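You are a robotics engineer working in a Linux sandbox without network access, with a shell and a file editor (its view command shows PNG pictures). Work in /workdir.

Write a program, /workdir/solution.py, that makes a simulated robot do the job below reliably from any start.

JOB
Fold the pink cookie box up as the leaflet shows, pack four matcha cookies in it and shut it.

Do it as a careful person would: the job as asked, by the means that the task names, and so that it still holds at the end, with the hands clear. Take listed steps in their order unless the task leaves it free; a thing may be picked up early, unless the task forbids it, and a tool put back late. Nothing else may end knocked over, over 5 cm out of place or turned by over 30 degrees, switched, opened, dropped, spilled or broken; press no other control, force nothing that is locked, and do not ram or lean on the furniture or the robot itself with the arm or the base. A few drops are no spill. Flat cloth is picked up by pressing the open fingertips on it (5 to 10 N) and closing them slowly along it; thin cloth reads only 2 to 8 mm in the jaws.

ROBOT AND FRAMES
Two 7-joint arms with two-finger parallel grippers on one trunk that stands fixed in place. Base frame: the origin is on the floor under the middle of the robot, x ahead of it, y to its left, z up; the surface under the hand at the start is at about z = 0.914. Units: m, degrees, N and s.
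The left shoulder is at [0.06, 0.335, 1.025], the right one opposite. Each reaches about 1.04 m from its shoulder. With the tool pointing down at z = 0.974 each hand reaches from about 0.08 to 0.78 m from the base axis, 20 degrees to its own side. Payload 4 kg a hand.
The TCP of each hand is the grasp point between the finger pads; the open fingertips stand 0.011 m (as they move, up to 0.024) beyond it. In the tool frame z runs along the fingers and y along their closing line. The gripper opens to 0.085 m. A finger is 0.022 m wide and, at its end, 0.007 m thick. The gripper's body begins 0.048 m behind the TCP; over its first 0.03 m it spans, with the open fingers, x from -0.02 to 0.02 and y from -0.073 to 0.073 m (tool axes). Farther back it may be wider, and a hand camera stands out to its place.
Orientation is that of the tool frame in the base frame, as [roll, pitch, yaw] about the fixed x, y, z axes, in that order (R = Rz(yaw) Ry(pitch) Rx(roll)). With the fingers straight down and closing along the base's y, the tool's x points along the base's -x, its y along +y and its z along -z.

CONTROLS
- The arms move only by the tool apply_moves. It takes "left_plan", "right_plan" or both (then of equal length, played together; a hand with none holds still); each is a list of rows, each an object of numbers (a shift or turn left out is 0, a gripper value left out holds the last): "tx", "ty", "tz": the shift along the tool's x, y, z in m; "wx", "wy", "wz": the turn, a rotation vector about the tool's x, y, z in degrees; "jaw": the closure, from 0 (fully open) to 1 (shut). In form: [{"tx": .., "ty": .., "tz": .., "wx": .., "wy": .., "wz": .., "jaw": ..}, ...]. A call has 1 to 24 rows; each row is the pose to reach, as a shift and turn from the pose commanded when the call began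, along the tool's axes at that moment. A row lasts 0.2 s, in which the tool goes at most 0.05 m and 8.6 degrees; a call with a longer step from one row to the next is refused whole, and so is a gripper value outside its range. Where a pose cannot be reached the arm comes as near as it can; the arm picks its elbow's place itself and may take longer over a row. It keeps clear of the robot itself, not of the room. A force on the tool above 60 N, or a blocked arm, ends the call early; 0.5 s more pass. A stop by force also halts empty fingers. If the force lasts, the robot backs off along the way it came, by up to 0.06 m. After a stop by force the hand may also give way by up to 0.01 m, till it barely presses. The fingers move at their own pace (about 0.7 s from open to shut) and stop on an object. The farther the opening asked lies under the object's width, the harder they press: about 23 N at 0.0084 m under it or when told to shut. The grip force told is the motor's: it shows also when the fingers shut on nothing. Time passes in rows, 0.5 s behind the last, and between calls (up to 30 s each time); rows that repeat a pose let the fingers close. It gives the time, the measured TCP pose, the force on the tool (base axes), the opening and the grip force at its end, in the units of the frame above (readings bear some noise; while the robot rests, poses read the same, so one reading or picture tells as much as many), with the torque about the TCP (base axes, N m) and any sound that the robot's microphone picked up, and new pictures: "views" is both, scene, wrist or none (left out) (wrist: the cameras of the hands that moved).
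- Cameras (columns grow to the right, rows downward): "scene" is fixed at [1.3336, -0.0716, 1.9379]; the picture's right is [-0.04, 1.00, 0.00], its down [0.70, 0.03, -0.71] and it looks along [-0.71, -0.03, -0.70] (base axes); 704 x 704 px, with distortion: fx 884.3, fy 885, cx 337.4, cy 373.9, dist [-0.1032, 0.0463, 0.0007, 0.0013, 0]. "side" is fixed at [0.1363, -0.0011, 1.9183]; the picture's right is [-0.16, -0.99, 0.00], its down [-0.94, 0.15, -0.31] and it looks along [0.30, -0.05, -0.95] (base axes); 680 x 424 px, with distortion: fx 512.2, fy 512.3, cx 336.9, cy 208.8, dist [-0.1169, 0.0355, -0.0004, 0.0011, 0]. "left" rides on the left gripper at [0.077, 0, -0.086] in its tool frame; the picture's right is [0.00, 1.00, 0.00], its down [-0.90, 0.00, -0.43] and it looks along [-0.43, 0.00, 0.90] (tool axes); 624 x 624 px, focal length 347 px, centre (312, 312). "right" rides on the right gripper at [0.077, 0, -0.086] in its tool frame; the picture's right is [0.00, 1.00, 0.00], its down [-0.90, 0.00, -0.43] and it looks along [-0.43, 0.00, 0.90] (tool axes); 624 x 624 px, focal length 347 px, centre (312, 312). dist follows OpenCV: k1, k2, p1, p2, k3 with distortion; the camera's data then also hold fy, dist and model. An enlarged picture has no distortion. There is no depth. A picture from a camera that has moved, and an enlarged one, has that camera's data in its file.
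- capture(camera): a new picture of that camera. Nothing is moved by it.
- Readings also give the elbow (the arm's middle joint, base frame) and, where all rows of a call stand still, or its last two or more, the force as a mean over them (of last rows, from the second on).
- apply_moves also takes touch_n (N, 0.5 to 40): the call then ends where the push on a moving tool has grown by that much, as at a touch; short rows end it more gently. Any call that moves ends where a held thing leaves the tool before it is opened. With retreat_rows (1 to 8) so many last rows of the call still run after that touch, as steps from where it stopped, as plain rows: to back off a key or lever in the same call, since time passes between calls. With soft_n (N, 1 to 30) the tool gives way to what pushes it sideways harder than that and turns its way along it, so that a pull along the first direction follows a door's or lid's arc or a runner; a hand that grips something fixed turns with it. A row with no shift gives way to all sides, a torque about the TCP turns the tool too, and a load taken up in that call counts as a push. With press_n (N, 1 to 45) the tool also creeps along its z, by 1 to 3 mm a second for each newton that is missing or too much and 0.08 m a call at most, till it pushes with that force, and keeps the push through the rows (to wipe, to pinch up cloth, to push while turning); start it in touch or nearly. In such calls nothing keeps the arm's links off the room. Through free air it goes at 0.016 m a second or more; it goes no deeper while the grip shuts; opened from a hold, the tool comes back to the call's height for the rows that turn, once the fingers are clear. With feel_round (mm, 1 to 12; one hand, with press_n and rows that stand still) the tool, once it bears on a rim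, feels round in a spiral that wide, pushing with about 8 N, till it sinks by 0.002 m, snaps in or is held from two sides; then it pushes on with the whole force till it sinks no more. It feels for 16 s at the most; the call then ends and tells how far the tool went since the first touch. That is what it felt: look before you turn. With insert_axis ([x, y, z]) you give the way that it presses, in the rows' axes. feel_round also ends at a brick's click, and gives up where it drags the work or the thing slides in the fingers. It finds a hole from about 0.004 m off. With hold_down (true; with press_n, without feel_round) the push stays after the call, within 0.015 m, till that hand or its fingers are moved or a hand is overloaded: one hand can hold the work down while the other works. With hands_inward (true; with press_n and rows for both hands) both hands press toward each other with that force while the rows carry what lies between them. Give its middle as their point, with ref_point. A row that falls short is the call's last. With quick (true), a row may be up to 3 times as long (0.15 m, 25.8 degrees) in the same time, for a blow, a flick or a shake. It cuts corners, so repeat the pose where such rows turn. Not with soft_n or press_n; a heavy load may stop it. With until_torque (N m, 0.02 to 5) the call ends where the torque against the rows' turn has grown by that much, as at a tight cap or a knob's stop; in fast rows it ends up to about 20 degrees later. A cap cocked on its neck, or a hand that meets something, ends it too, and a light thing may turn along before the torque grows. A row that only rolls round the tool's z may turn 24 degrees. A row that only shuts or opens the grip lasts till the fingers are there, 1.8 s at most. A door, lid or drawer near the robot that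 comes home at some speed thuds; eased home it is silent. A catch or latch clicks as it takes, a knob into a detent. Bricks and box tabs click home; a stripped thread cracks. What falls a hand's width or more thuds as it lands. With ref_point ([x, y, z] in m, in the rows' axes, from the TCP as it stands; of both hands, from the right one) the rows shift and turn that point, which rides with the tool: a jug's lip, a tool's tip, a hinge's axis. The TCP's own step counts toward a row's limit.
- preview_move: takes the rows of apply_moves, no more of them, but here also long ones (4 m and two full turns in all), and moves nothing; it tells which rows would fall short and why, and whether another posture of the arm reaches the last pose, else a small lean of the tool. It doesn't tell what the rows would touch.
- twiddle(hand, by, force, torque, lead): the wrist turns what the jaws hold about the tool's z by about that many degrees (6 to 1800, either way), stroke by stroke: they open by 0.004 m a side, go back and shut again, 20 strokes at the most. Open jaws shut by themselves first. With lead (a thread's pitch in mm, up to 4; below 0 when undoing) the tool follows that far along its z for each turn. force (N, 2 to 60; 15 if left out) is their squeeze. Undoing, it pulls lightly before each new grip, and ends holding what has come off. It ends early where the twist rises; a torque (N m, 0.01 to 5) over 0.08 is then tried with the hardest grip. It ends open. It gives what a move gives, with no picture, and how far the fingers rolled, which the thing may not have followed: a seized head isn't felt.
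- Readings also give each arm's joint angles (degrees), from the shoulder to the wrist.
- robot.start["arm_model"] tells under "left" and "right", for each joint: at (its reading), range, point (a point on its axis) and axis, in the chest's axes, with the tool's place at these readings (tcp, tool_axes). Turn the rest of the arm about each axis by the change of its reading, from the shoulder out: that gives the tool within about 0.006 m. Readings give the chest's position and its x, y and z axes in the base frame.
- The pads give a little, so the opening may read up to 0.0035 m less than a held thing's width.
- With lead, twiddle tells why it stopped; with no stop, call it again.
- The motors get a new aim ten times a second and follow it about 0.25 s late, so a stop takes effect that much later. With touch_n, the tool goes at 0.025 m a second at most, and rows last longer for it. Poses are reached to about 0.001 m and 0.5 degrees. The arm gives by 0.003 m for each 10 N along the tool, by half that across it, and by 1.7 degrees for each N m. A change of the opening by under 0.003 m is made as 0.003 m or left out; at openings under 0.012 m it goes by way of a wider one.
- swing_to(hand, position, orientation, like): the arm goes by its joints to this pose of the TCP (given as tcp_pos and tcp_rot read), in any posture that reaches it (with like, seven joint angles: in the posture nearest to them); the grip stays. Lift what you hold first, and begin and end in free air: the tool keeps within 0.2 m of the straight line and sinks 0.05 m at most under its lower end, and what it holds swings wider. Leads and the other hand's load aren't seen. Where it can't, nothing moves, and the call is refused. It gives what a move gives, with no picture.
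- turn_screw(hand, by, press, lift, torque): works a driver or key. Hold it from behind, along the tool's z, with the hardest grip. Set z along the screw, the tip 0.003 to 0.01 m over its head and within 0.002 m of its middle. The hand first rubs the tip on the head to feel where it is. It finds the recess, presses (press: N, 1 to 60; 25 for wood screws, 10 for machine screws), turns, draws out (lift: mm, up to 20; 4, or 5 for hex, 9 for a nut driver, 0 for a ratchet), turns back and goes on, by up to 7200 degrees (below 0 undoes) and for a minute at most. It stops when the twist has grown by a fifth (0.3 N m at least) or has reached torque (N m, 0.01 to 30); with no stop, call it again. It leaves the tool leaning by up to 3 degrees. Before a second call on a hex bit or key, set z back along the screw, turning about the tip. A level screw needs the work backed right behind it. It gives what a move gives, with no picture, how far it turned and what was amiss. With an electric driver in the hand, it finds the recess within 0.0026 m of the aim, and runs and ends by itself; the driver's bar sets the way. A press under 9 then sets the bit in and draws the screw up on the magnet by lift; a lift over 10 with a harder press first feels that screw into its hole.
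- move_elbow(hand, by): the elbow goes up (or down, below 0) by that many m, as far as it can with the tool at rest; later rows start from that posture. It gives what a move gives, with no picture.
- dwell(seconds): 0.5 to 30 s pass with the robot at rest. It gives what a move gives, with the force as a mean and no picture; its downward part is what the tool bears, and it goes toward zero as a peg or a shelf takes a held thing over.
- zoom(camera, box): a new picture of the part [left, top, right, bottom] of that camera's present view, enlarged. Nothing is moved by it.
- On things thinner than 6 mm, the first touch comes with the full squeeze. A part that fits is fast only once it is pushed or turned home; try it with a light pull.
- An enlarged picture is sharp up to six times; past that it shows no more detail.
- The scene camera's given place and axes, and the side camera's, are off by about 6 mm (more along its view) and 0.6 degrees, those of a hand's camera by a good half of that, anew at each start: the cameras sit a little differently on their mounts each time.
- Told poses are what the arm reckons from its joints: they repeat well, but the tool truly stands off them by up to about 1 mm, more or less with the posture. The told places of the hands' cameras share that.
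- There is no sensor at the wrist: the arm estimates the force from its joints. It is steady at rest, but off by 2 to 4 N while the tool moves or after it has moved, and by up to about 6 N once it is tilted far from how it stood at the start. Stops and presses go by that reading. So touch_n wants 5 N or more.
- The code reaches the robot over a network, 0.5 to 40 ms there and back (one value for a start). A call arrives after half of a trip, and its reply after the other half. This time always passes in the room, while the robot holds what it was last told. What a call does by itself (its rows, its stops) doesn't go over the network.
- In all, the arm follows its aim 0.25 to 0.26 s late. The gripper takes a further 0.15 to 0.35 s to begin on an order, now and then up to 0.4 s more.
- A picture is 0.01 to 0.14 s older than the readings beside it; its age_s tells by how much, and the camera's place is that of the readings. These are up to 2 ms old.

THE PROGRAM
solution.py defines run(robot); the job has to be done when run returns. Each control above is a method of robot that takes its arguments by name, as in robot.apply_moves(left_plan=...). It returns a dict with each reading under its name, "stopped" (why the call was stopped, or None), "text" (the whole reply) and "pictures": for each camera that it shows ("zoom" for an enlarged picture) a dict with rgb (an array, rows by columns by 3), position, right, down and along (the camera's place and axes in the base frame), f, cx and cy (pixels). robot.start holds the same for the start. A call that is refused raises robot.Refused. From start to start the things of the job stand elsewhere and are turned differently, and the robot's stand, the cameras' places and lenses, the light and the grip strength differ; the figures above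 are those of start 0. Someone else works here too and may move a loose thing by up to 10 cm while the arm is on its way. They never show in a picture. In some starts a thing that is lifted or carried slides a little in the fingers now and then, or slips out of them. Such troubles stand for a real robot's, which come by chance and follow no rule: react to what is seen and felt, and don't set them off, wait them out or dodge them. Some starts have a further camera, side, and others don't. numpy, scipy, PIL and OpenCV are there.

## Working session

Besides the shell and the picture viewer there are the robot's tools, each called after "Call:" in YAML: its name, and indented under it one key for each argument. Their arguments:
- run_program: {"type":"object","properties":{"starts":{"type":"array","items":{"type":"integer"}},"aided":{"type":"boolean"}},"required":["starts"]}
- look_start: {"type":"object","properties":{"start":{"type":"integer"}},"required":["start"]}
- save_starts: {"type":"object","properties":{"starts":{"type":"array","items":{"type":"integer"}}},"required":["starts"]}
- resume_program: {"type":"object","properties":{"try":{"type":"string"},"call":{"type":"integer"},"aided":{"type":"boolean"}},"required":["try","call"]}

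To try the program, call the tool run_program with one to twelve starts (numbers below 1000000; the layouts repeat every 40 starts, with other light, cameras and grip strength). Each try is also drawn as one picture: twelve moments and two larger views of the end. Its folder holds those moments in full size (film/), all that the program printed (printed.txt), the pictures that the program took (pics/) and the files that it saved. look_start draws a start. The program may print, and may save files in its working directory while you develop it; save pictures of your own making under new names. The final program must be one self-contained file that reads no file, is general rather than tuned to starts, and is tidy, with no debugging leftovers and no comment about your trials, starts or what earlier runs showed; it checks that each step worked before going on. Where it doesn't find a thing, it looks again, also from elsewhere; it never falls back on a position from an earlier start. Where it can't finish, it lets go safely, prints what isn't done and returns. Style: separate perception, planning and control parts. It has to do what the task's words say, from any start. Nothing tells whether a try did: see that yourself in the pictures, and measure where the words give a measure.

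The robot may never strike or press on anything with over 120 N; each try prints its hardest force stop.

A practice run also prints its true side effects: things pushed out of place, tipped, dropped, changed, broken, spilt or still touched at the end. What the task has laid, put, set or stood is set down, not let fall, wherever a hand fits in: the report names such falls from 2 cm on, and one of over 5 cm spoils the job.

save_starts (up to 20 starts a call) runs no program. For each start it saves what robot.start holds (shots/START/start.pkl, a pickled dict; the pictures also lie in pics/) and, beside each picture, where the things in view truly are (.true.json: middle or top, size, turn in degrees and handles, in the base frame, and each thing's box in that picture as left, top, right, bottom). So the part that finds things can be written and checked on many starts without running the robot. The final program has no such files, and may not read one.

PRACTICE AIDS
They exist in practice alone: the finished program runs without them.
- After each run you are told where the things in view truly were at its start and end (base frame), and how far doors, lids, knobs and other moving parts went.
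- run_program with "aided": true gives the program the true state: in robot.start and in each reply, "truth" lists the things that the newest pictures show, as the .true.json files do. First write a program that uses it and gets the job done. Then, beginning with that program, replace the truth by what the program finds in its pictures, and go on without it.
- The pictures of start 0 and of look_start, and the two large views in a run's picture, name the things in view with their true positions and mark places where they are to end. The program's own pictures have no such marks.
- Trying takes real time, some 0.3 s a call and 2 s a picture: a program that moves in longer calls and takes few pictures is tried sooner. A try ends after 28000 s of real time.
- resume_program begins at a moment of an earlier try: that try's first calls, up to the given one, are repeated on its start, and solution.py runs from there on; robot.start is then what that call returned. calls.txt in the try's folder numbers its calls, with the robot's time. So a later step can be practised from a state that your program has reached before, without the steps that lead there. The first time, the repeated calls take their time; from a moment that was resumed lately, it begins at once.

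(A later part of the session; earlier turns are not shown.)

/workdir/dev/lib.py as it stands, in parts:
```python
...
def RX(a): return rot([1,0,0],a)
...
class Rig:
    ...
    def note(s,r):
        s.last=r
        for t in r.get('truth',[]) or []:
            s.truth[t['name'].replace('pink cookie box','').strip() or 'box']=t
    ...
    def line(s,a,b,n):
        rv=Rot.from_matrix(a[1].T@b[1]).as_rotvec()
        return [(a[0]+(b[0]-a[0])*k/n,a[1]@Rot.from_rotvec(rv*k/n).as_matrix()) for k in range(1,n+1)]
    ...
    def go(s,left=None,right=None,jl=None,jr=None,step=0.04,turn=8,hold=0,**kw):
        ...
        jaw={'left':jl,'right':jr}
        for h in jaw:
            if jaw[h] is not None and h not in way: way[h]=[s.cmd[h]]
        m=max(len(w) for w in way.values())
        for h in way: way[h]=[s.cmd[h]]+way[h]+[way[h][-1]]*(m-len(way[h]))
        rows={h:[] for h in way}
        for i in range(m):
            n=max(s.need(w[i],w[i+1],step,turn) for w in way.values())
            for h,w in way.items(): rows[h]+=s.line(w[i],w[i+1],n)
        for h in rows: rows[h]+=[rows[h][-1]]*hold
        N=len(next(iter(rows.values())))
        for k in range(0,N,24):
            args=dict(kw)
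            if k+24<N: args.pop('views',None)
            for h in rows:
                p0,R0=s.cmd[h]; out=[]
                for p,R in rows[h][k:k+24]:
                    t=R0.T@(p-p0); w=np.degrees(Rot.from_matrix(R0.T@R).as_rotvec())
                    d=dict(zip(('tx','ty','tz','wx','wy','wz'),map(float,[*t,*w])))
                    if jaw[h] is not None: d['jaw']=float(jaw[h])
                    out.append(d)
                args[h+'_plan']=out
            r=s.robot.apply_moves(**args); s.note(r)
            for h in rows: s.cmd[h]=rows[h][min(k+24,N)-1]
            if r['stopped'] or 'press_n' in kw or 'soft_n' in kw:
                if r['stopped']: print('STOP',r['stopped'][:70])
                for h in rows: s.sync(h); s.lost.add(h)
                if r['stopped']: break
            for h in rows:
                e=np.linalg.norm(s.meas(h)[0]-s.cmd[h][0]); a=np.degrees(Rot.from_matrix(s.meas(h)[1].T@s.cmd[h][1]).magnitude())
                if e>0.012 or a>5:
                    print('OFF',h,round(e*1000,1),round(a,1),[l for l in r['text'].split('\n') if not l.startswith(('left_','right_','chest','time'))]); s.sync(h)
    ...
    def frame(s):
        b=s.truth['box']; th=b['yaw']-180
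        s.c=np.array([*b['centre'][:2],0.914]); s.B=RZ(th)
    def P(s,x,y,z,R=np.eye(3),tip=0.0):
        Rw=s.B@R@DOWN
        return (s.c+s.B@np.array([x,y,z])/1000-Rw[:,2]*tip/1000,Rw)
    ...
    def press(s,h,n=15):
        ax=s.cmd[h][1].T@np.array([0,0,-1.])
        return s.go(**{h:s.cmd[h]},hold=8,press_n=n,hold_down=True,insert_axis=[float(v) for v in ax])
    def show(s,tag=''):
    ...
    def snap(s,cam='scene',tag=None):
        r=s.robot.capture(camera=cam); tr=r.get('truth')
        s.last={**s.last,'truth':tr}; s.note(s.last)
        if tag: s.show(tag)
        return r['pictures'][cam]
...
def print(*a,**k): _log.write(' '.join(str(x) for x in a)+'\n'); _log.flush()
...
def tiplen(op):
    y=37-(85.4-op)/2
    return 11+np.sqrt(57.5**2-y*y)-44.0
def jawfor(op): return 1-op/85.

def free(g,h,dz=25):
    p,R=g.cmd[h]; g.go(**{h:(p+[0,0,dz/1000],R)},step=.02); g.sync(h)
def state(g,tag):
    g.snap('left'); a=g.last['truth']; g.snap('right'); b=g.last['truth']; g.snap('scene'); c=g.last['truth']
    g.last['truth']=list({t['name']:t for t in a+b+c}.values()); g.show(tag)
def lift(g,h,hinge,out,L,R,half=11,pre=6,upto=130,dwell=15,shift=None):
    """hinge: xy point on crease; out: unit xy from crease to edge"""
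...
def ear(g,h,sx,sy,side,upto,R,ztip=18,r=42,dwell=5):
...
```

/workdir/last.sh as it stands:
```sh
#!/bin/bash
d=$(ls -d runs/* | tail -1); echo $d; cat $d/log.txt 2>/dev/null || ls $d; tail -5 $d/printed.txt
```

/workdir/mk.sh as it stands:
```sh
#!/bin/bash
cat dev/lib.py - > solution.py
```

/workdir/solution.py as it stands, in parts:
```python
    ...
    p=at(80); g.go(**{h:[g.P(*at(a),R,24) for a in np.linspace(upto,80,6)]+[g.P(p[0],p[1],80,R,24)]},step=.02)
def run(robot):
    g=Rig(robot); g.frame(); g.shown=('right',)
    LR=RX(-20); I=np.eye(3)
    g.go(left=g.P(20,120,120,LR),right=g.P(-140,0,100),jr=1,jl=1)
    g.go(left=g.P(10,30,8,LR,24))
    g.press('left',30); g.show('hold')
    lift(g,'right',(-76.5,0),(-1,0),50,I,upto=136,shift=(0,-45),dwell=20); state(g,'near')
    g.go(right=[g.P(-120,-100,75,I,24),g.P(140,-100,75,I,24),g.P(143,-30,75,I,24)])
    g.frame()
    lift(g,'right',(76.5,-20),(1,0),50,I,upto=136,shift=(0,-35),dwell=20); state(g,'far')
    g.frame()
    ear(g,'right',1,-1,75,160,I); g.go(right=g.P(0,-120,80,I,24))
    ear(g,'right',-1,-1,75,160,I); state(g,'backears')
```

Call:
run_program:
  starts: [8]
  aided: true

```text
start 8: the program ran to its end; ended at 144 s after 65 calls; force stops 0; side effects: cookie box is still touched; picture: runs/013_start8/film.png
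truly, at the start (base frame, m): pink cookie box middle [0.527, -0.097, 0.915], turned -173.0 degrees; matcha cookie middle [0.478, 0.173, 0.923], turned 11.0 degrees; pink cookie box inside top [0.527, -0.099, 0.917], turned -173.0 degrees; matcha cookie middle [0.656, 0.108, 0.923], turned 101.0 degrees; matcha cookie middle [0.575, 0.214, 0.923], turned 64.0 degrees; matcha cookie middle [0.464, 0.263, 0.923], turned -75.0 degrees; pink cookie box right side middle [0.426, -0.109, 0.915], turned to -0.0 degrees (shut 90.0, open 0.0); pink cookie box right back ear middle [0.438, -0.215, 0.915], turned to 0.0 degrees (shut 90.0, open 0.0); pink cookie box right front ear middle [0.414, -0.002, 0.915], turned to -0.0 degrees (shut 90.0, open 0.0); pink cookie box back wall middle [0.539, -0.203, 0.915], turned to -0.0 degrees (shut 90.0, open 0.0); pink cookie box front wall middle [0.515, 0.009, 0.915], turned to -0.0 degrees (shut 90.0, open 0.0); pink cookie box wall top middle [0.512, 0.037, 0.915], turned to -0.0 degrees (shut 90.0, open 0.0); pink cookie box left side middle [0.628, -0.086, 0.915], turned to -0.0 degrees (shut 90.0, open 0.0); pink cookie box inner wall middle [0.508, 0.065, 0.915], turned to 0.0 degrees (shut 90.0, open 0.0); pink cookie box left back ear middle [0.64, -0.191, 0.915], turned to 0.0 degrees (shut 90.0, open 0.0); pink cookie box right lid wing middle [0.461, -0.318, 0.915], turned to 0.0 degrees (shut 90.0, open 0.0)
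truly, at the end (base frame, m): pink cookie box middle [0.529, -0.1, 0.915], turned -174.0 degrees; matcha cookie middle [0.478, 0.173, 0.923], turned 11.0 degrees; pink cookie box inside top [0.529, -0.101, 0.917], turned -174.0 degrees; matcha cookie middle [0.656, 0.108, 0.923], turned 101.0 degrees; matcha cookie middle [0.575, 0.214, 0.923], turned 64.0 degrees; matcha cookie middle [0.464, 0.263, 0.923], turned -75.0 degrees; pink cookie box front wall middle [0.517, 0.006, 0.916], turned to 0.1 degrees (shut 90.0, open 0.0); pink cookie box left side middle [0.628, -0.089, 0.923], turned to 18.3 degrees (shut 90.0, open 0.0); pink cookie box wall top middle [0.514, 0.035, 0.916], turned to -0.0 degrees (shut 90.0, open 0.0); pink cookie box back wall middle [0.54, -0.206, 0.915], turned to 0.1 degrees (shut 90.0, open 0.0); pink cookie box left front ear middle [0.616, 0.018, 0.923], turned to 0.0 degrees (shut 90.0, open 0.0); pink cookie box right back ear middle [0.44, -0.217, 0.916], turned to 0.1 degrees (shut 90.0, open 0.0); pink cookie box right side middle [0.428, -0.111, 0.916], turned to 0.1 degrees (shut 90.0, open 0.0); pink cookie box inner wall middle [0.511, 0.062, 0.916], turned to -0.0 degrees (shut 90.0, open 0.0); pink cookie box right front ear middle [0.416, -0.004, 0.916], turned to 0.0 degrees (shut 90.0, open 0.0); pink cookie box lid middle [0.552, -0.307, 0.916], turned to -0.1 degrees (shut 90.0, open 0.0)
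truly, parts that move: pink cookie box right side turns from 90 (shut) to 0 (open) degrees: -0 at the start, -0 to 0.1 on the way, 0.1 at the end; pink cookie box right back ear turns from 90 (shut) to 0 (open) degrees: 0 at the start, 0 to 0.1 on the way, 0.1 at the end; pink cookie box right front ear turns from 90 (shut) to 0 (open) degrees: -0 at the start, -0 to -0 on the way, 0 at the end; pink cookie box back wall turns from 90 (shut) to 0 (open) degrees: -0 at the start, -0 to 0.1 on the way, 0.1 at the end; pink cookie box front wall turns from 90 (shut) to 0 (open) degrees: -0 at the start, -0 to 0.1 on the way, 0.1 at the end; pink cookie box wall top turns from 90 (shut) to 0 (open) degrees: -0 at the start, -0 to -0 on the way, -0 at the end; pink cookie box left side turns from 90 (shut) to 0 (open) degrees: -0 at the start, -0 to 33.8 on the way, 18.3 at the end; pink cookie box inner wall turns from 90 (shut) to 0 (open) degrees: 0 at the start, 0 to 0 on the way, -0 at the end
```

```bash
cd /workdir; ./last.sh | sed 's/o0.0//; s/ t0//' | tr -s ' ' | sed -z 's/\n box/ box/g'
```

```text
runs/013_start8
hold t=5.8 R [-141. 0.2 76.8] F[0.9 0.1 1.2]  box[0 0 1] y-173
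pre t=9.1 R [-137.4 0.5 -0.1] F[-7.7 0.8 2.6]  box[ 0 -1 1] y-173
stroke t=12.8 R [-126. 0.3 25.9] F[ 0. -0.7 1.2]  box[ 1 -1 1] y-173
pre t=16.8 R [-136.6 0.1 -0.1] F[-7.8 -0.5 2.2]  box[ 1 -1 1] y-173
stroke t=20.5 R [-126. 0.6 25.7] F[ 1.1 -1. -0.2]  box[ 1 -1 1] y-173
pre t=24.6 R [-136.2 0.1 -0.4] F[-7.4 -0.9 2.6]  box[ 1 -1 1] y-173
stroke t=28.3 R [-125.9 0.3 26.1] F[ 0.5 -0.5 0.1]  box[ 1 -1 1] y-173
pre t=33.0 R [-136.2 0.7 -0.4] F[-8.6 -0.4 5.3]  box[ 1 -1 1] y-173
stroke t=36.7 R [-125.1 0.2 25.5] F[ 0.1 -0.5 -0.2]  box[ 2 -1 1] y-173
top t=64.4 R [-59.7 -45.3 30.2] F[ 0.7 -0.1 -0.2]  box[ 2 -2 1] y-173
near t=67.9 R [-137.9 0.1 59.7] F[0.3 0.2 0.3]  box[ 2 -2 1] y-173
pre t=74.3 R [137.1 -19.5 0.5] F[12.6 0.8 -1. ]  box[0 0 1] y-173 ls=1
stroke t=78.0 R [125.6 -20. 25.7] F[ 1.1 0.3 -0.7]  box[0 0 1] y-173 ls=2
pre t=82.0 R [136.7 -19.7 0.2] F[11.6 1.2 0.1]  box[0 0 1] y-173 ls=3
stroke t=85.7 R [128.8 -19.9 25.2] F[ 7.2 0.9 -1.8]  box[-1 0 1] y-174 ls=33
top t=112.0 R [ 60.1 -55. 29.8] F[ 1.9 -0.2 -0.1]  box[ 0 -1 1] y-174 ls=19
far t=115.6 R [137.2 -19.4 59.9] F[1.4 0.4 0.2]  box[ 0 -1 1] y-174 ls=19
eartop t=127.2 R [ 53.7 -43.2 20.6] F[ 0.2 -1. 0.6]  box[0 0 1] y-174 lbe=-1 ls=18
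eartop t=142.1 R [-53. -43.6 20.1] F[ 0.2 -0.3 -0.5]  box[0 0 1] y-174 lbe=-1 ls=18
backears t=144.4 R [-42. -97.5 79.6] F[ 0.1 -0.5 0.2]  box[0 0 1] y-174 ls=18
```

```bash
cd /workdir; cat > ed.py <<'EOF'
def replace_def(name,src,path='dev/lib.py'):
    import re
    s=open(path).read()
    m=re.search(r'^def %s\(.*?(?=^\S|\Z)'%name,s[0:],re.S|re.M) if False else None
    i=s.find('\ndef %s('%name)
    if i<0: s+=src
    else:
        m=re.search(r'\n\S',s[i+1:]); j=i+1+m.start()+1 if m else len(s)
        s=s[:i+1]+src+s[j:]
    open(path,'w').write(s)
def remake():
    t=open('solution.py').read(); open('solution.py','w').write(open('dev/lib.py').read()+t[t.index('def run(robot)'):])
EOF
cat > last.sh <<'EOF'
#!/bin/bash
d=$(ls -d runs/* | tail -1); echo $d; cat $d/log.txt | sed 's/ o0.0//g; s/ t0//' | tr -s ' ' | sed -z 's/\n box/ box/g'; tail -5 $d/printed.txt; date
EOF
python3 - <<'EOF'
from ed import *
replace_def('lift','''def lift(g,h,hinge,out,L,R,half=11,force=13,upto=130,dwell=15,shift=None):
    hinge=np.array(hinge,float); out=np.array(out,float)
    def pt(d,z,sh=0): q=hinge+out*(d+half)+sh; return g.P(q[0],q[1],z,R,24)
    def push(): return (g.B.T@np.array(g.last[h+'_force']))[:2]@out
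    def at(a,pre,ov):
        sh=0 if shift is None else np.array(shift)*np.clip((a-50)/50,0,1)
        a=np.radians(a)
        if a<np.pi/2: return pt(L*np.cos(a)-pre+1.5*np.sin(a),L*np.sin(a)-ov,sh)
        r=L-ov
        return pt(r*np.cos(a)+1.5*np.sin(a)-pre,1.5+r*np.sin(a)-1.5*np.cos(a),sh)
    g.go(**{h:pt(L+6,6)}); pre=force*0.4
    for k in range(4):
        g.go(**{h:[pt(L+5,6),pt(L+5,-.7)]},step=.004); f0=push()
        for i in range(3):
            g.go(**{h:at(0,pre,.7)},step=.003); f=push()-f0
            if f>force-1.5: break
            pre+=(force-f)*0.6
        g.show('pre %.1f'%pre)
        g.go(**{h:[at(a,pre*np.cos(np.radians(a))**2,.7) for a in range(4,38,4)]},step=.005); g.snap(h,'stroke')
        if push()-f0>4: break
        g.go(**{h:pt(L+5,25)})
    g.go(**{h:[at(36,-16,.7),pt(L+5,1)]},step=.01)
    if upto:
        g.go(**{h:[at(a,np.interp(a,[15,30,60],[3,6,2]),11) for a in np.linspace(14,upto,18)]},step=.008)
        if dwell: g.note(g.robot.dwell(seconds=dwell))
        g.snap(h,'top')
        g.go(**{h:[at(a,0,8) for a in np.linspace(upto,60,6)]+[pt(L,60)]},step=.01)
''')
remake()
EOF
```

```text
(no output)
```

Call:
run_program:
  starts: [8]
  aided: true

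```text
start 8: the program ran to its end; ended at 136 s after 64 calls; force stops 0; side effects: cookie box is still touched; picture: runs/014_start8/film.png
truly, at the start (base frame, m): pink cookie box middle [0.527, -0.097, 0.915], turned -173.0 degrees; matcha cookie middle [0.478, 0.173, 0.923], turned 11.0 degrees; pink cookie box inside top [0.527, -0.099, 0.917], turned -173.0 degrees; matcha cookie middle [0.656, 0.108, 0.923], turned 101.0 degrees; matcha cookie middle [0.575, 0.214, 0.923], turned 64.0 degrees; matcha cookie middle [0.464, 0.263, 0.923], turned -75.0 degrees; pink cookie box right side middle [0.426, -0.109, 0.915], turned to -0.0 degrees (shut 90.0, open 0.0); pink cookie box right back ear middle [0.438, -0.215, 0.915], turned to 0.0 degrees (shut 90.0, open 0.0); pink cookie box right front ear middle [0.414, -0.002, 0.915], turned to -0.0 degrees (shut 90.0, open 0.0); pink cookie box back wall middle [0.539, -0.203, 0.915], turned to -0.0 degrees (shut 90.0, open 0.0); pink cookie box front wall middle [0.515, 0.009, 0.915], turned to -0.0 degrees (shut 90.0, open 0.0); pink cookie box wall top middle [0.512, 0.037, 0.915], turned to -0.0 degrees (shut 90.0, open 0.0); pink cookie box left side middle [0.628, -0.086, 0.915], turned to -0.0 degrees (shut 90.0, open 0.0); pink cookie box inner wall middle [0.508, 0.065, 0.915], turned to 0.0 degrees (shut 90.0, open 0.0); pink cookie box left back ear middle [0.64, -0.191, 0.915], turned to 0.0 degrees (shut 90.0, open 0.0); pink cookie box right lid wing middle [0.461, -0.318, 0.915], turned to 0.0 degrees (shut 90.0, open 0.0)
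truly, at the end (base frame, m): pink cookie box middle [0.529, -0.1, 0.915], turned -174.0 degrees; matcha cookie middle [0.478, 0.173, 0.923], turned 11.0 degrees; pink cookie box inside top [0.529, -0.102, 0.917], turned -174.0 degrees; matcha cookie middle [0.656, 0.108, 0.923], turned 101.0 degrees; matcha cookie middle [0.575, 0.214, 0.923], turned 64.0 degrees; matcha cookie middle [0.464, 0.263, 0.923], turned -75.0 degrees; pink cookie box front wall middle [0.517, 0.006, 0.916], turned to 0.1 degrees (shut 90.0, open 0.0); pink cookie box right back ear middle [0.481, -0.183, 0.947], turned to 92.6 degrees (shut 90.0, open 0.0); pink cookie box left side middle [0.612, -0.091, 0.94], turned to 72.9 degrees (shut 90.0, open 0.0); pink cookie box right side middle [0.446, -0.109, 0.94], turned to 74.4 degrees (shut 90.0, open 0.0); pink cookie box wall top middle [0.514, 0.034, 0.916], turned to -0.0 degrees (shut 90.0, open 0.0); pink cookie box left front ear middle [0.6, 0.016, 0.939], turned to 0.0 degrees (shut 90.0, open 0.0); pink cookie box back wall middle [0.541, -0.206, 0.915], turned to 0.1 degrees (shut 90.0, open 0.0); pink cookie box right front ear middle [0.434, -0.003, 0.94], turned to -0.0 degrees (shut 90.0, open 0.0); pink cookie box left back ear middle [0.594, -0.17, 0.948], turned to 92.5 degrees (shut 90.0, open 0.0); pink cookie box inner wall middle [0.511, 0.062, 0.916], turned to -0.0 degrees (shut 90.0, open 0.0)
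truly, parts that move: pink cookie box right side turns from 90 (shut) to 0 (open) degrees: -0 at the start, -0 to 133.7 on the way, 74.4 at the end; pink cookie box right back ear turns from 90 (shut) to 0 (open) degrees: 0 at the start, 0 to 159 on the way, 92.6 at the end; pink cookie box right front ear turns from 90 (shut) to 0 (open) degrees: -0 at the start, -0 to -0 on the way, -0 at the end; pink cookie box back wall turns from 90 (shut) to 0 (open) degrees: -0 at the start, -0 to 0.1 on the way, 0.1 at the end; pink cookie box front wall turns from 90 (shut) to 0 (open) degrees: -0 at the start, -0 to 0.1 on the way, 0.1 at the end; pink cookie box wall top turns from 90 (shut) to 0 (open) degrees: -0 at the start, -0 to -0 on the way, -0 at the end; pink cookie box left side turns from 90 (shut) to 0 (open) degrees: -0 at the start, -0 to 131.9 on the way, 72.9 at the end; pink cookie box inner wall turns from 90 (shut) to 0 (open) degrees: 0 at the start, 0 to 0 on the way, -0 at the end
```

```bash
cd /workdir; ./last.sh
```

```text
runs/014_start8
hold t=5.8 R [-141. 0.2 76.8] F[0.9 0.1 1.2] box[0 0 1] y-173
pre 8.3 t=10.0 R [-136.6 0.3 -0.2] F[-12.9 -0.5 5.8] box[ 1 -1 1] y-173
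stroke t=12.3 R [-124. 0.1 29.2] F[ 0.4 -1.6 1.6] box[ 2 -1 1] y-173
pre 9.9 t=17.2 R [-135.8 0.1 -0.2] F[-12.8 -0.8 3.9] box[ 2 -1 1] y-173
stroke t=19.5 R [-122.5 -0.2 29.2] F[ 0.4 -0.5 0.7] box[ 2 -1 1] y-173 rs=3
pre 9.9 t=23.7 R [-135. 0.3 -0.3] F[-10.9 0.3 3.5] box[ 3 -1 1] y-173 rs=2
stroke t=26.0 R [-125.6 0.2 27.2] F[-5.2 -0.8 -0.5] box[ 3 -1 1] y-173 rs=36
top t=55.2 R [-58.2 -44. 30.6] F[0. 1.2 3.1] box[ 3 -2 1] y-173 rs=133
near t=58.7 R [-136.8 0.3 59.9] F[ 1.3 -0.3 0.6] box[ 3 -2 1] y-173 rs=79
pre 7.9 t=66.7 R [136.6 -20.3 1.9] F[12.8 -0.1 -0.2] box[0 0 1] y-173 ls=1 rs=79
stroke t=69.8 R [124. -20.1 28.4] F[ 1.2 -1.3 1.1] box[-1 0 1] y-173 ls=2 rs=79
pre 7.9 t=74.0 R [135.9 -20. 1.4] F[13.7 0.3 -0.3] box[-1 -1 1] y-173 ls=4 rs=79
stroke t=76.3 R [125.9 -20.2 28.4] F[ 5.9 0.6 -0.7] box[-1 -1 1] y-174 ls=38 rs=79
top t=103.0 R [ 59.6 -53.7 31.5] F[2.7 1. 3.3] box[-1 -1 1] y-174 ls=131 rs=79
far t=106.6 R [137.6 -19.2 59.7] F[ 0.5 0.3 -0.5] box[-1 -1 1] y-174 ls=78 rs=79
eartop t=118.3 R [ 53.5 -44.1 20.5] F[ 0.7 -1.3 0. ] box[0 0 1] y-174 lbe=158 ls=72 rs=79
eartop t=133.2 R [-53. -44.3 20.5] F[ 1.6 0.2 -0.3] box[0 0 1] y-174 lbe=92 ls=72 rbe=158 rs=75
backears t=135.6 R [-41.5 -97.7 79.7] F[ 0.9 -1.1 -0.5] box[0 0 1] y-174 lbe=92 ls=72 rbe=92 rs=74
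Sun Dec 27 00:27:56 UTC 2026
```

```bash
cd /workdir; python3 - <<'EOF'
from ed import *
replace_def('chain','''def chain(g,h,R,half=7,force=7,X=0):
    L=104; 
    def at(a,pre,ov):
        a=np.radians(a); return g.P(X,81.6+L*np.cos(a)-pre+1.5*np.sin(a)+half,L*np.sin(a)-ov,R,24)
    def push(): return (g.B.T@np.array(g.last[h+'_force']))[1]
    g.go(**{h:[at(0,-8,-70),at(0,-8,-6)]}); pre=force*.4
    for k in range(3):
        g.go(**{h:[at(0,-6,-6),at(0,-6,.7)]},step=.004); f0=push()
        for i in range(3):
            g.go(**{h:at(0,pre,.7)},step=.003); f=push()-f0
            if f>force-1.5: break
            pre+=(force-f)*0.6
        g.show('pre %.1f'%pre)
        g.go(**{h:[at(a,pre,.7) for a in range(2,12,2)]},step=.005); g.snap(h,'stroke10')
        g.go(**{h:[at(a,pre,.7) for a in range(12,34,2)]},step=.005); g.snap(h,'stroke')
        if push()-f0>2.5: break
        g.go(**{h:at(20,-20,0)})
    g.go(**{h:[at(32,-24,0),at(8,-10,12)]},step=.02); g.snap(h,'rel')
    g.go(**{h:[at(a,3,12) for a in np.linspace(8,88,17)]},step=.01); state(g,'up')
''')
replace_def('roll','''def roll(g,h,phi,op,r=38,X=0,dy=0,dz=0):
    f=np.radians(phi); c=np.array([81.6-6.6*np.sin(f/2),51.5+6.6*np.cos(f/2)])
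    p=c+r*np.array([-np.sin(f),np.cos(f)])+1.5*np.array([np.cos(f),np.sin(f)])
    yb=p[0]+np.interp(phi,[75,105],[7,0])+dy
    if op is None: op=83.1-yb
    return g.P(X,yb+op/2,p[1]+dz,np.eye(3),tiplen(op)-.5),op
''')
EOF
./mk.sh <<'EOF'
def run(robot):
    g=Rig(robot); g.frame(); g.shown=('left',); I=np.eye(3)
    g.go(right=[g.P(0,-60,80,RX(20),24),g.P(0,-40,8,RX(20),24)]); g.press('right',30)
    free(g,'left',30); g.go(left=g.P(0,90,80,I,24)); g.snap('left'); g.frame()
    ear(g,'left',1,1,75,148,I); g.go(left=g.P(0,120,80,I,24))
    ear(g,'left',-1,1,75,148,I); state(g,'ears')
    chain(g,'left',I)
EOF
```

```text
(no output)
```

Call:
resume_program:
  try: "014_start8"
  call: 64
  aided: true

```text
start 8: the program ran to its end; ended at 195 s after 41 calls; force stops 0; side effects: cookie box is still touched; picture: runs/015_start8/film.png
truly, at the start (base frame, m): pink cookie box middle [0.527, -0.097, 0.915], turned -173.0 degrees; matcha cookie middle [0.478, 0.173, 0.923], turned 11.0 degrees; pink cookie box inside top [0.527, -0.099, 0.917], turned -173.0 degrees; matcha cookie middle [0.656, 0.108, 0.923], turned 101.0 degrees; matcha cookie middle [0.575, 0.214, 0.923], turned 64.0 degrees; matcha cookie middle [0.464, 0.263, 0.923], turned -75.0 degrees; pink cookie box right side middle [0.426, -0.109, 0.915], turned to -0.0 degrees (shut 90.0, open 0.0); pink cookie box right back ear middle [0.438, -0.215, 0.915], turned to 0.0 degrees (shut 90.0, open 0.0); pink cookie box right front ear middle [0.414, -0.002, 0.915], turned to -0.0 degrees (shut 90.0, open 0.0); pink cookie box back wall middle [0.539, -0.203, 0.915], turned to -0.0 degrees (shut 90.0, open 0.0); pink cookie box front wall middle [0.515, 0.009, 0.915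], turned to -0.0 degrees (shut 90.0, open 0.0); pink cookie box wall top middle [0.512, 0.037, 0.915], turned to -0.0 degrees (shut 90.0, open 0.0); pink cookie box left side middle [0.628, -0.086, 0.915], turned to -0.0 degrees (shut 90.0, open 0.0); pink cookie box inner wall middle [0.508, 0.065, 0.915], turned to 0.0 degrees (shut 90.0, open 0.0); pink cookie box left back ear middle [0.64, -0.191, 0.915], turned to 0.0 degrees (shut 90.0, open 0.0); pink cookie box right lid wing middle [0.461, -0.318, 0.915], turned to 0.0 degrees (shut 90.0, open 0.0)
truly, at the end (base frame, m): pink cookie box middle [0.531, -0.1, 0.915], turned -174.0 degrees; matcha cookie middle [0.478, 0.173, 0.923], turned 11.0 degrees; pink cookie box inside top [0.531, -0.101, 0.917], turned -174.0 degrees; matcha cookie middle [0.656, 0.108, 0.923], turned 101.0 degrees; matcha cookie middle [0.575, 0.214, 0.923], turned 64.0 degrees; matcha cookie middle [0.464, 0.263, 0.923], turned -75.0 degrees; pink cookie box right back ear middle [0.484, -0.183, 0.947], turned to 92.5 degrees (shut 90.0, open 0.0); pink cookie box back wall middle [0.543, -0.206, 0.916], turned to 0.3 degrees (shut 90.0, open 0.0); pink cookie box left back ear middle [0.595, -0.17, 0.947], turned to 92.4 degrees (shut 90.0, open 0.0); pink cookie box right side middle [0.448, -0.109, 0.94], turned to 75.2 degrees (shut 90.0, open 0.0); pink cookie box left side middle [0.614, -0.091, 0.94], turned to 74.0 degrees (shut 90.0, open 0.0); pink cookie box right front ear middle [0.467, -0.026, 0.947], turned to 85.5 degrees (shut 90.0, open 0.0); pink cookie box left front ear middle [0.577, -0.013, 0.948], turned to 85.1 degrees (shut 90.0, open 0.0); pink cookie box front wall middle [0.519, 0.006, 0.917], turned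 to 4.4 degrees (shut 90.0, open 0.0); pink cookie box wall top middle [0.516, 0.034, 0.92], turned to 5.4 degrees (shut 90.0, open 0.0); pink cookie box inner wall middle [0.513, 0.062, 0.925], turned to -0.6 degrees (shut 90.0, open 0.0)
truly, parts that move: pink cookie box right side turns from 90 (shut) to 0 (open) degrees: -0 at the start, -0 to 133.7 on the way, 75.2 at the end; pink cookie box right back ear turns from 90 (shut) to 0 (open) degrees: 0 at the start, 0 to 159 on the way, 92.5 at the end; pink cookie box right front ear turns from 90 (shut) to 0 (open) degrees: -0 at the start, -0 to 147.7 on the way, 85.5 at the end; pink cookie box back wall turns from 90 (shut) to 0 (open) degrees: -0 at the start, -0 to 0.4 on the way, 0.3 at the end; pink cookie box front wall turns from 90 (shut) to 0 (open) degrees: -0 at the start, -0 to 22.3 on the way, 4.4 at the end; pink cookie box wall top turns from 90 (shut) to 0 (open) degrees: -0 at the start, -0.5 to 11.7 on the way, 5.4 at the end; pink cookie box left side turns from 90 (shut) to 0 (open) degrees: -0 at the start, -0 to 131.9 on the way, 74 at the end; pink cookie box inner wall turns from 90 (shut) to 0 (open) degrees: 0 at the start, -0.6 to 10.5 on the way, -0.6 at the end
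```

```bash
cd /workdir; ./last.sh
```

```text
runs/015_start8
OFF left 20.7 1.5 ["left joints allow a turn about the tool's z of: [70.0, -340.0]"]
eartop t=154.0 L [46.2 50.9 21.8] F[-0.6 0.5 -1.2] box[0 0 1] y-174 lbe=92 lfe=146 ls=75 rbe=92 rs=74
eartop t=169.0 L [-46.7 51.3 21.3] F[ 2.2 1. -1.5] box[1 0 1] y-173 lbe=92 lfe=85 ls=74 rbe=92 rfe=147 rs=76
ears t=171.3 L [-42.4 97.3 79.6] F[ 0.5 -0.6 -0.5] box[1 0 1] y-173 lbe=92 lfe=85 ls=74 rbe=92 rfe=85 rs=75
pre 4.1 t=175.8 L [ 1.1 192.6 -0.2] F[1.7 6.7 2.4] box[1 0 1] y-173 lbe=92 lfe=85 ls=74 rbe=92 rfe=85 rs=75
stroke10 t=177.3 L [ 1.2 190.9 15.6] F[ 2. 5.3 -1.8] box[1 0 1] y-173 fw=4 iw=3 lbe=92 lfe=85 ls=74 rbe=92 rfe=85 rs=75 wt=3
stroke t=180.1 L [ 0.5 173.4 53.9] F[ 2.1 -0.9 -0.1] box[1 0 1] y-173 lbe=92 lfe=85 ls=74 rbe=92 rfe=85 rs=75
pre 5.2 t=185.3 L [ 1. 192.4 -0.1] F[0.7 8.1 5.1] box[1 1 1] y-173 lbe=92 lfe=85 ls=74 rbe=92 rfe=85 rs=75
stroke10 t=186.8 L [ 0.9 190.7 15.6] F[ 1.4 5.6 -0.4] box[1 1 1] y-173 fw=5 iw=3 lbe=92 lfe=85 ls=74 rbe=92 rfe=85 rs=75 wt=4
stroke t=189.6 L [ 0.5 174.3 53. ] F[ 0.9 3.6 -2.1] box[1 0 1] y-173 fw=22 iw=10 lbe=92 lfe=85 ls=74 rbe=92 rfe=85 rs=75 wt=11
rel t=191.1 L [ 0.2 201.7 1.8] F[ 0.4 -0.6 -1.7] box[1 0 1] y-173 fw=3 lbe=92 lfe=85 ls=74 rbe=92 rfe=85 rs=75
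up t=195.3 L [ 0.1 91.6 91.4] F[ 0.5 1.4 -0.3] box[2 0 1] y-174 fw=4 iw=0 lbe=92 lfe=85 ls=74 rbe=92 rfe=85 rs=75 wt=5
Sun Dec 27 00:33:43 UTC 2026
```

```bash
cd /workdir; python3 - <<'EOF'
from ed import *
s=open('dev/lib.py').read()
s=s.replace("rows[h]+=s.line(w[i],w[i+1],n)","rows[h]+=[q+tuple(w[i+1][2:]) for q in s.line(w[i],w[i+1],n)]")
s=s.replace("for p,R in rows[h][k:k+24]:","for p,R,*J in rows[h][k:k+24]:")
s=s.replace("                    out.append(d)","                    if J: d['jaw']=float(np.clip(J[0],0,1))\n                    out.append(d)")
s=s.replace("s.cmd[h]=rows[h][min(k+24,N)-1]","s.cmd[h]=rows[h][min(k+24,N)-1][:2]")
open('dev/lib.py','w').write(s)
replace_def('chain','''def chain(g,h,half=7,force=8,X=0):
    def at(a,pre,ov):
        t=np.radians(a); e=np.array([81.6,1.5])+sum(l*np.array([np.cos(k*t),np.sin(k*t)]) for l,k in ((50,1),(6.6,1.5),(47.3,2)))+1.5*np.array([np.sin(2*t),-np.cos(2*t)])
        return g.P(X,e[0]-pre+half,e[1]-ov,np.eye(3),24)
    def push(): return (g.B.T@np.array(g.last[h+'_force']))[1]
    g.go(**{h:[at(0,-8,-70),at(0,-8,-6)]}); pre=force*.5
    for k in range(4):
        g.go(**{h:[at(0,-6,-6),at(0,-6,.7)]},step=.004); f0=push()
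        for i in range(3):
            g.go(**{h:at(0,pre,.7)},step=.003); f=push()-f0
            if f>force-1.5: break
            pre+=(force-f)*0.6
        g.show('pre %.1f'%pre)
        g.go(**{h:[at(a,pre,.7) for a in range(2,26,2)]},step=.006); g.snap(h,'stroke')
        if push()-f0>2.5: break
        g.go(**{h:at(10,-20,0)})
    g.go(**{h:[at(a,pre,np.interp(a,[25,50],[.7,14])) for a in range(26,52,4)]},step=.008); g.snap(h,'s50')
    def wall(a,r=40):
        t=np.radians(a); return tipat(g,X,81.6+r*np.cos(t)+1.5*np.sin(t),1.5+r*np.sin(t)-1.5*np.cos(t),25,0,-7)
    g.go(**{h:[tipat(g,X,120,45,25,0,-7)]+[wall(a) for a in range(55,96,5)]},step=.008); 
    g.note(g.robot.dwell(seconds=15)); state(g,'up')
    g.go(**{h:[tipat(g,X,125,45,25,0,-7),tipat(g,X,160,80,20,0,-7)]},step=.02); state(g,'rel')
''')
replace_def('tipat','''def tipat(g,X,y,z,lean,op,off):
    T=RX(-lean); p,R=g.P(X,y,z,T,tiplen(op)-.5)
    return (p-g.B@T@np.array([0,off/1000,0]),R,jawfor(op))
''')
replace_def('roll','''def roll(g,phi,r=38,X=0,gap=1):
    f=np.radians(phi); c=np.array([81.6-6.6*np.sin(f/2),51.5+6.6*np.cos(f/2)])
    b=c+r*np.array([-np.sin(f),np.cos(f)])+1.5*np.array([np.cos(f),np.sin(f)])
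    if phi<100:
        lean=20; op=55; off=-op/2-np.interp(phi,[90,120],[7,0])
    else:
        a=np.array([83.1+gap,min(36,b[1])]); d=a-b; op=np.linalg.norm(d); lean=np.degrees(np.arctan2(-d[1],d[0])); off=-op/2
    return tipat(g,X,b[0],b[1],lean,op,off)
''')
EOF
grep -n "" runs/015_start8/calls.txt | sed -n 60,90p | tr '\n' ';'
./mk.sh <<'EOF'
def run(robot):
    g=Rig(robot); g.frame(); g.shown=('left',); I=np.eye(3)
    chain(g,'left')
    g.go(left=tipat(g,0,135,88,20,55,-34.5),hold=3)
    g.go(left=[roll(g,f) for f in (0,15,30,45)],step=.008); state(g,'f45')
    for f in (70,90,110,130,150,165,180):
        g.go(left=roll(g,f),step=.004,hold=2); state(g,'f%d'%f); print(g.last['text'].split('chest axes')[1].split('\n')[1:])
EOF
```

```text
60:60 133.2 s capture;61:61 135.6 s apply_moves;62:62 135.6 s capture;63:63 135.6 s capture;64:64 135.6 s capture;65:65 137.2 s apply_moves;66:66 139.5 s apply_moves;67:67 141.1 s apply_moves;68:68 142.4 s apply_moves;69:69 142.4 s capture;70:70 144.0 s apply_moves;71:71 148.5 s apply_moves;72:72 154.0 s dwell;73:73 154.0 s capture;74:74 156.4 s apply_moves;75:75 157.3 s apply_moves;76:76 158.9 s apply_moves;77:77 163.5 s apply_moves;78:78 169.0 s dwell;79:79 169.0 s capture;80:80 171.3 s apply_moves;81:81 171.3 s capture;82:82 171.3 s capture;83:83 171.3 s capture;84:84 172.9 s apply_moves;85:85 174.0 s apply_moves;86:86 175.1 s apply_moves;87:87 175.8 s apply_moves;88:88 177.3 s apply_moves;89:89 177.3 s capture;90:90 180.1 s apply_moves;
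```

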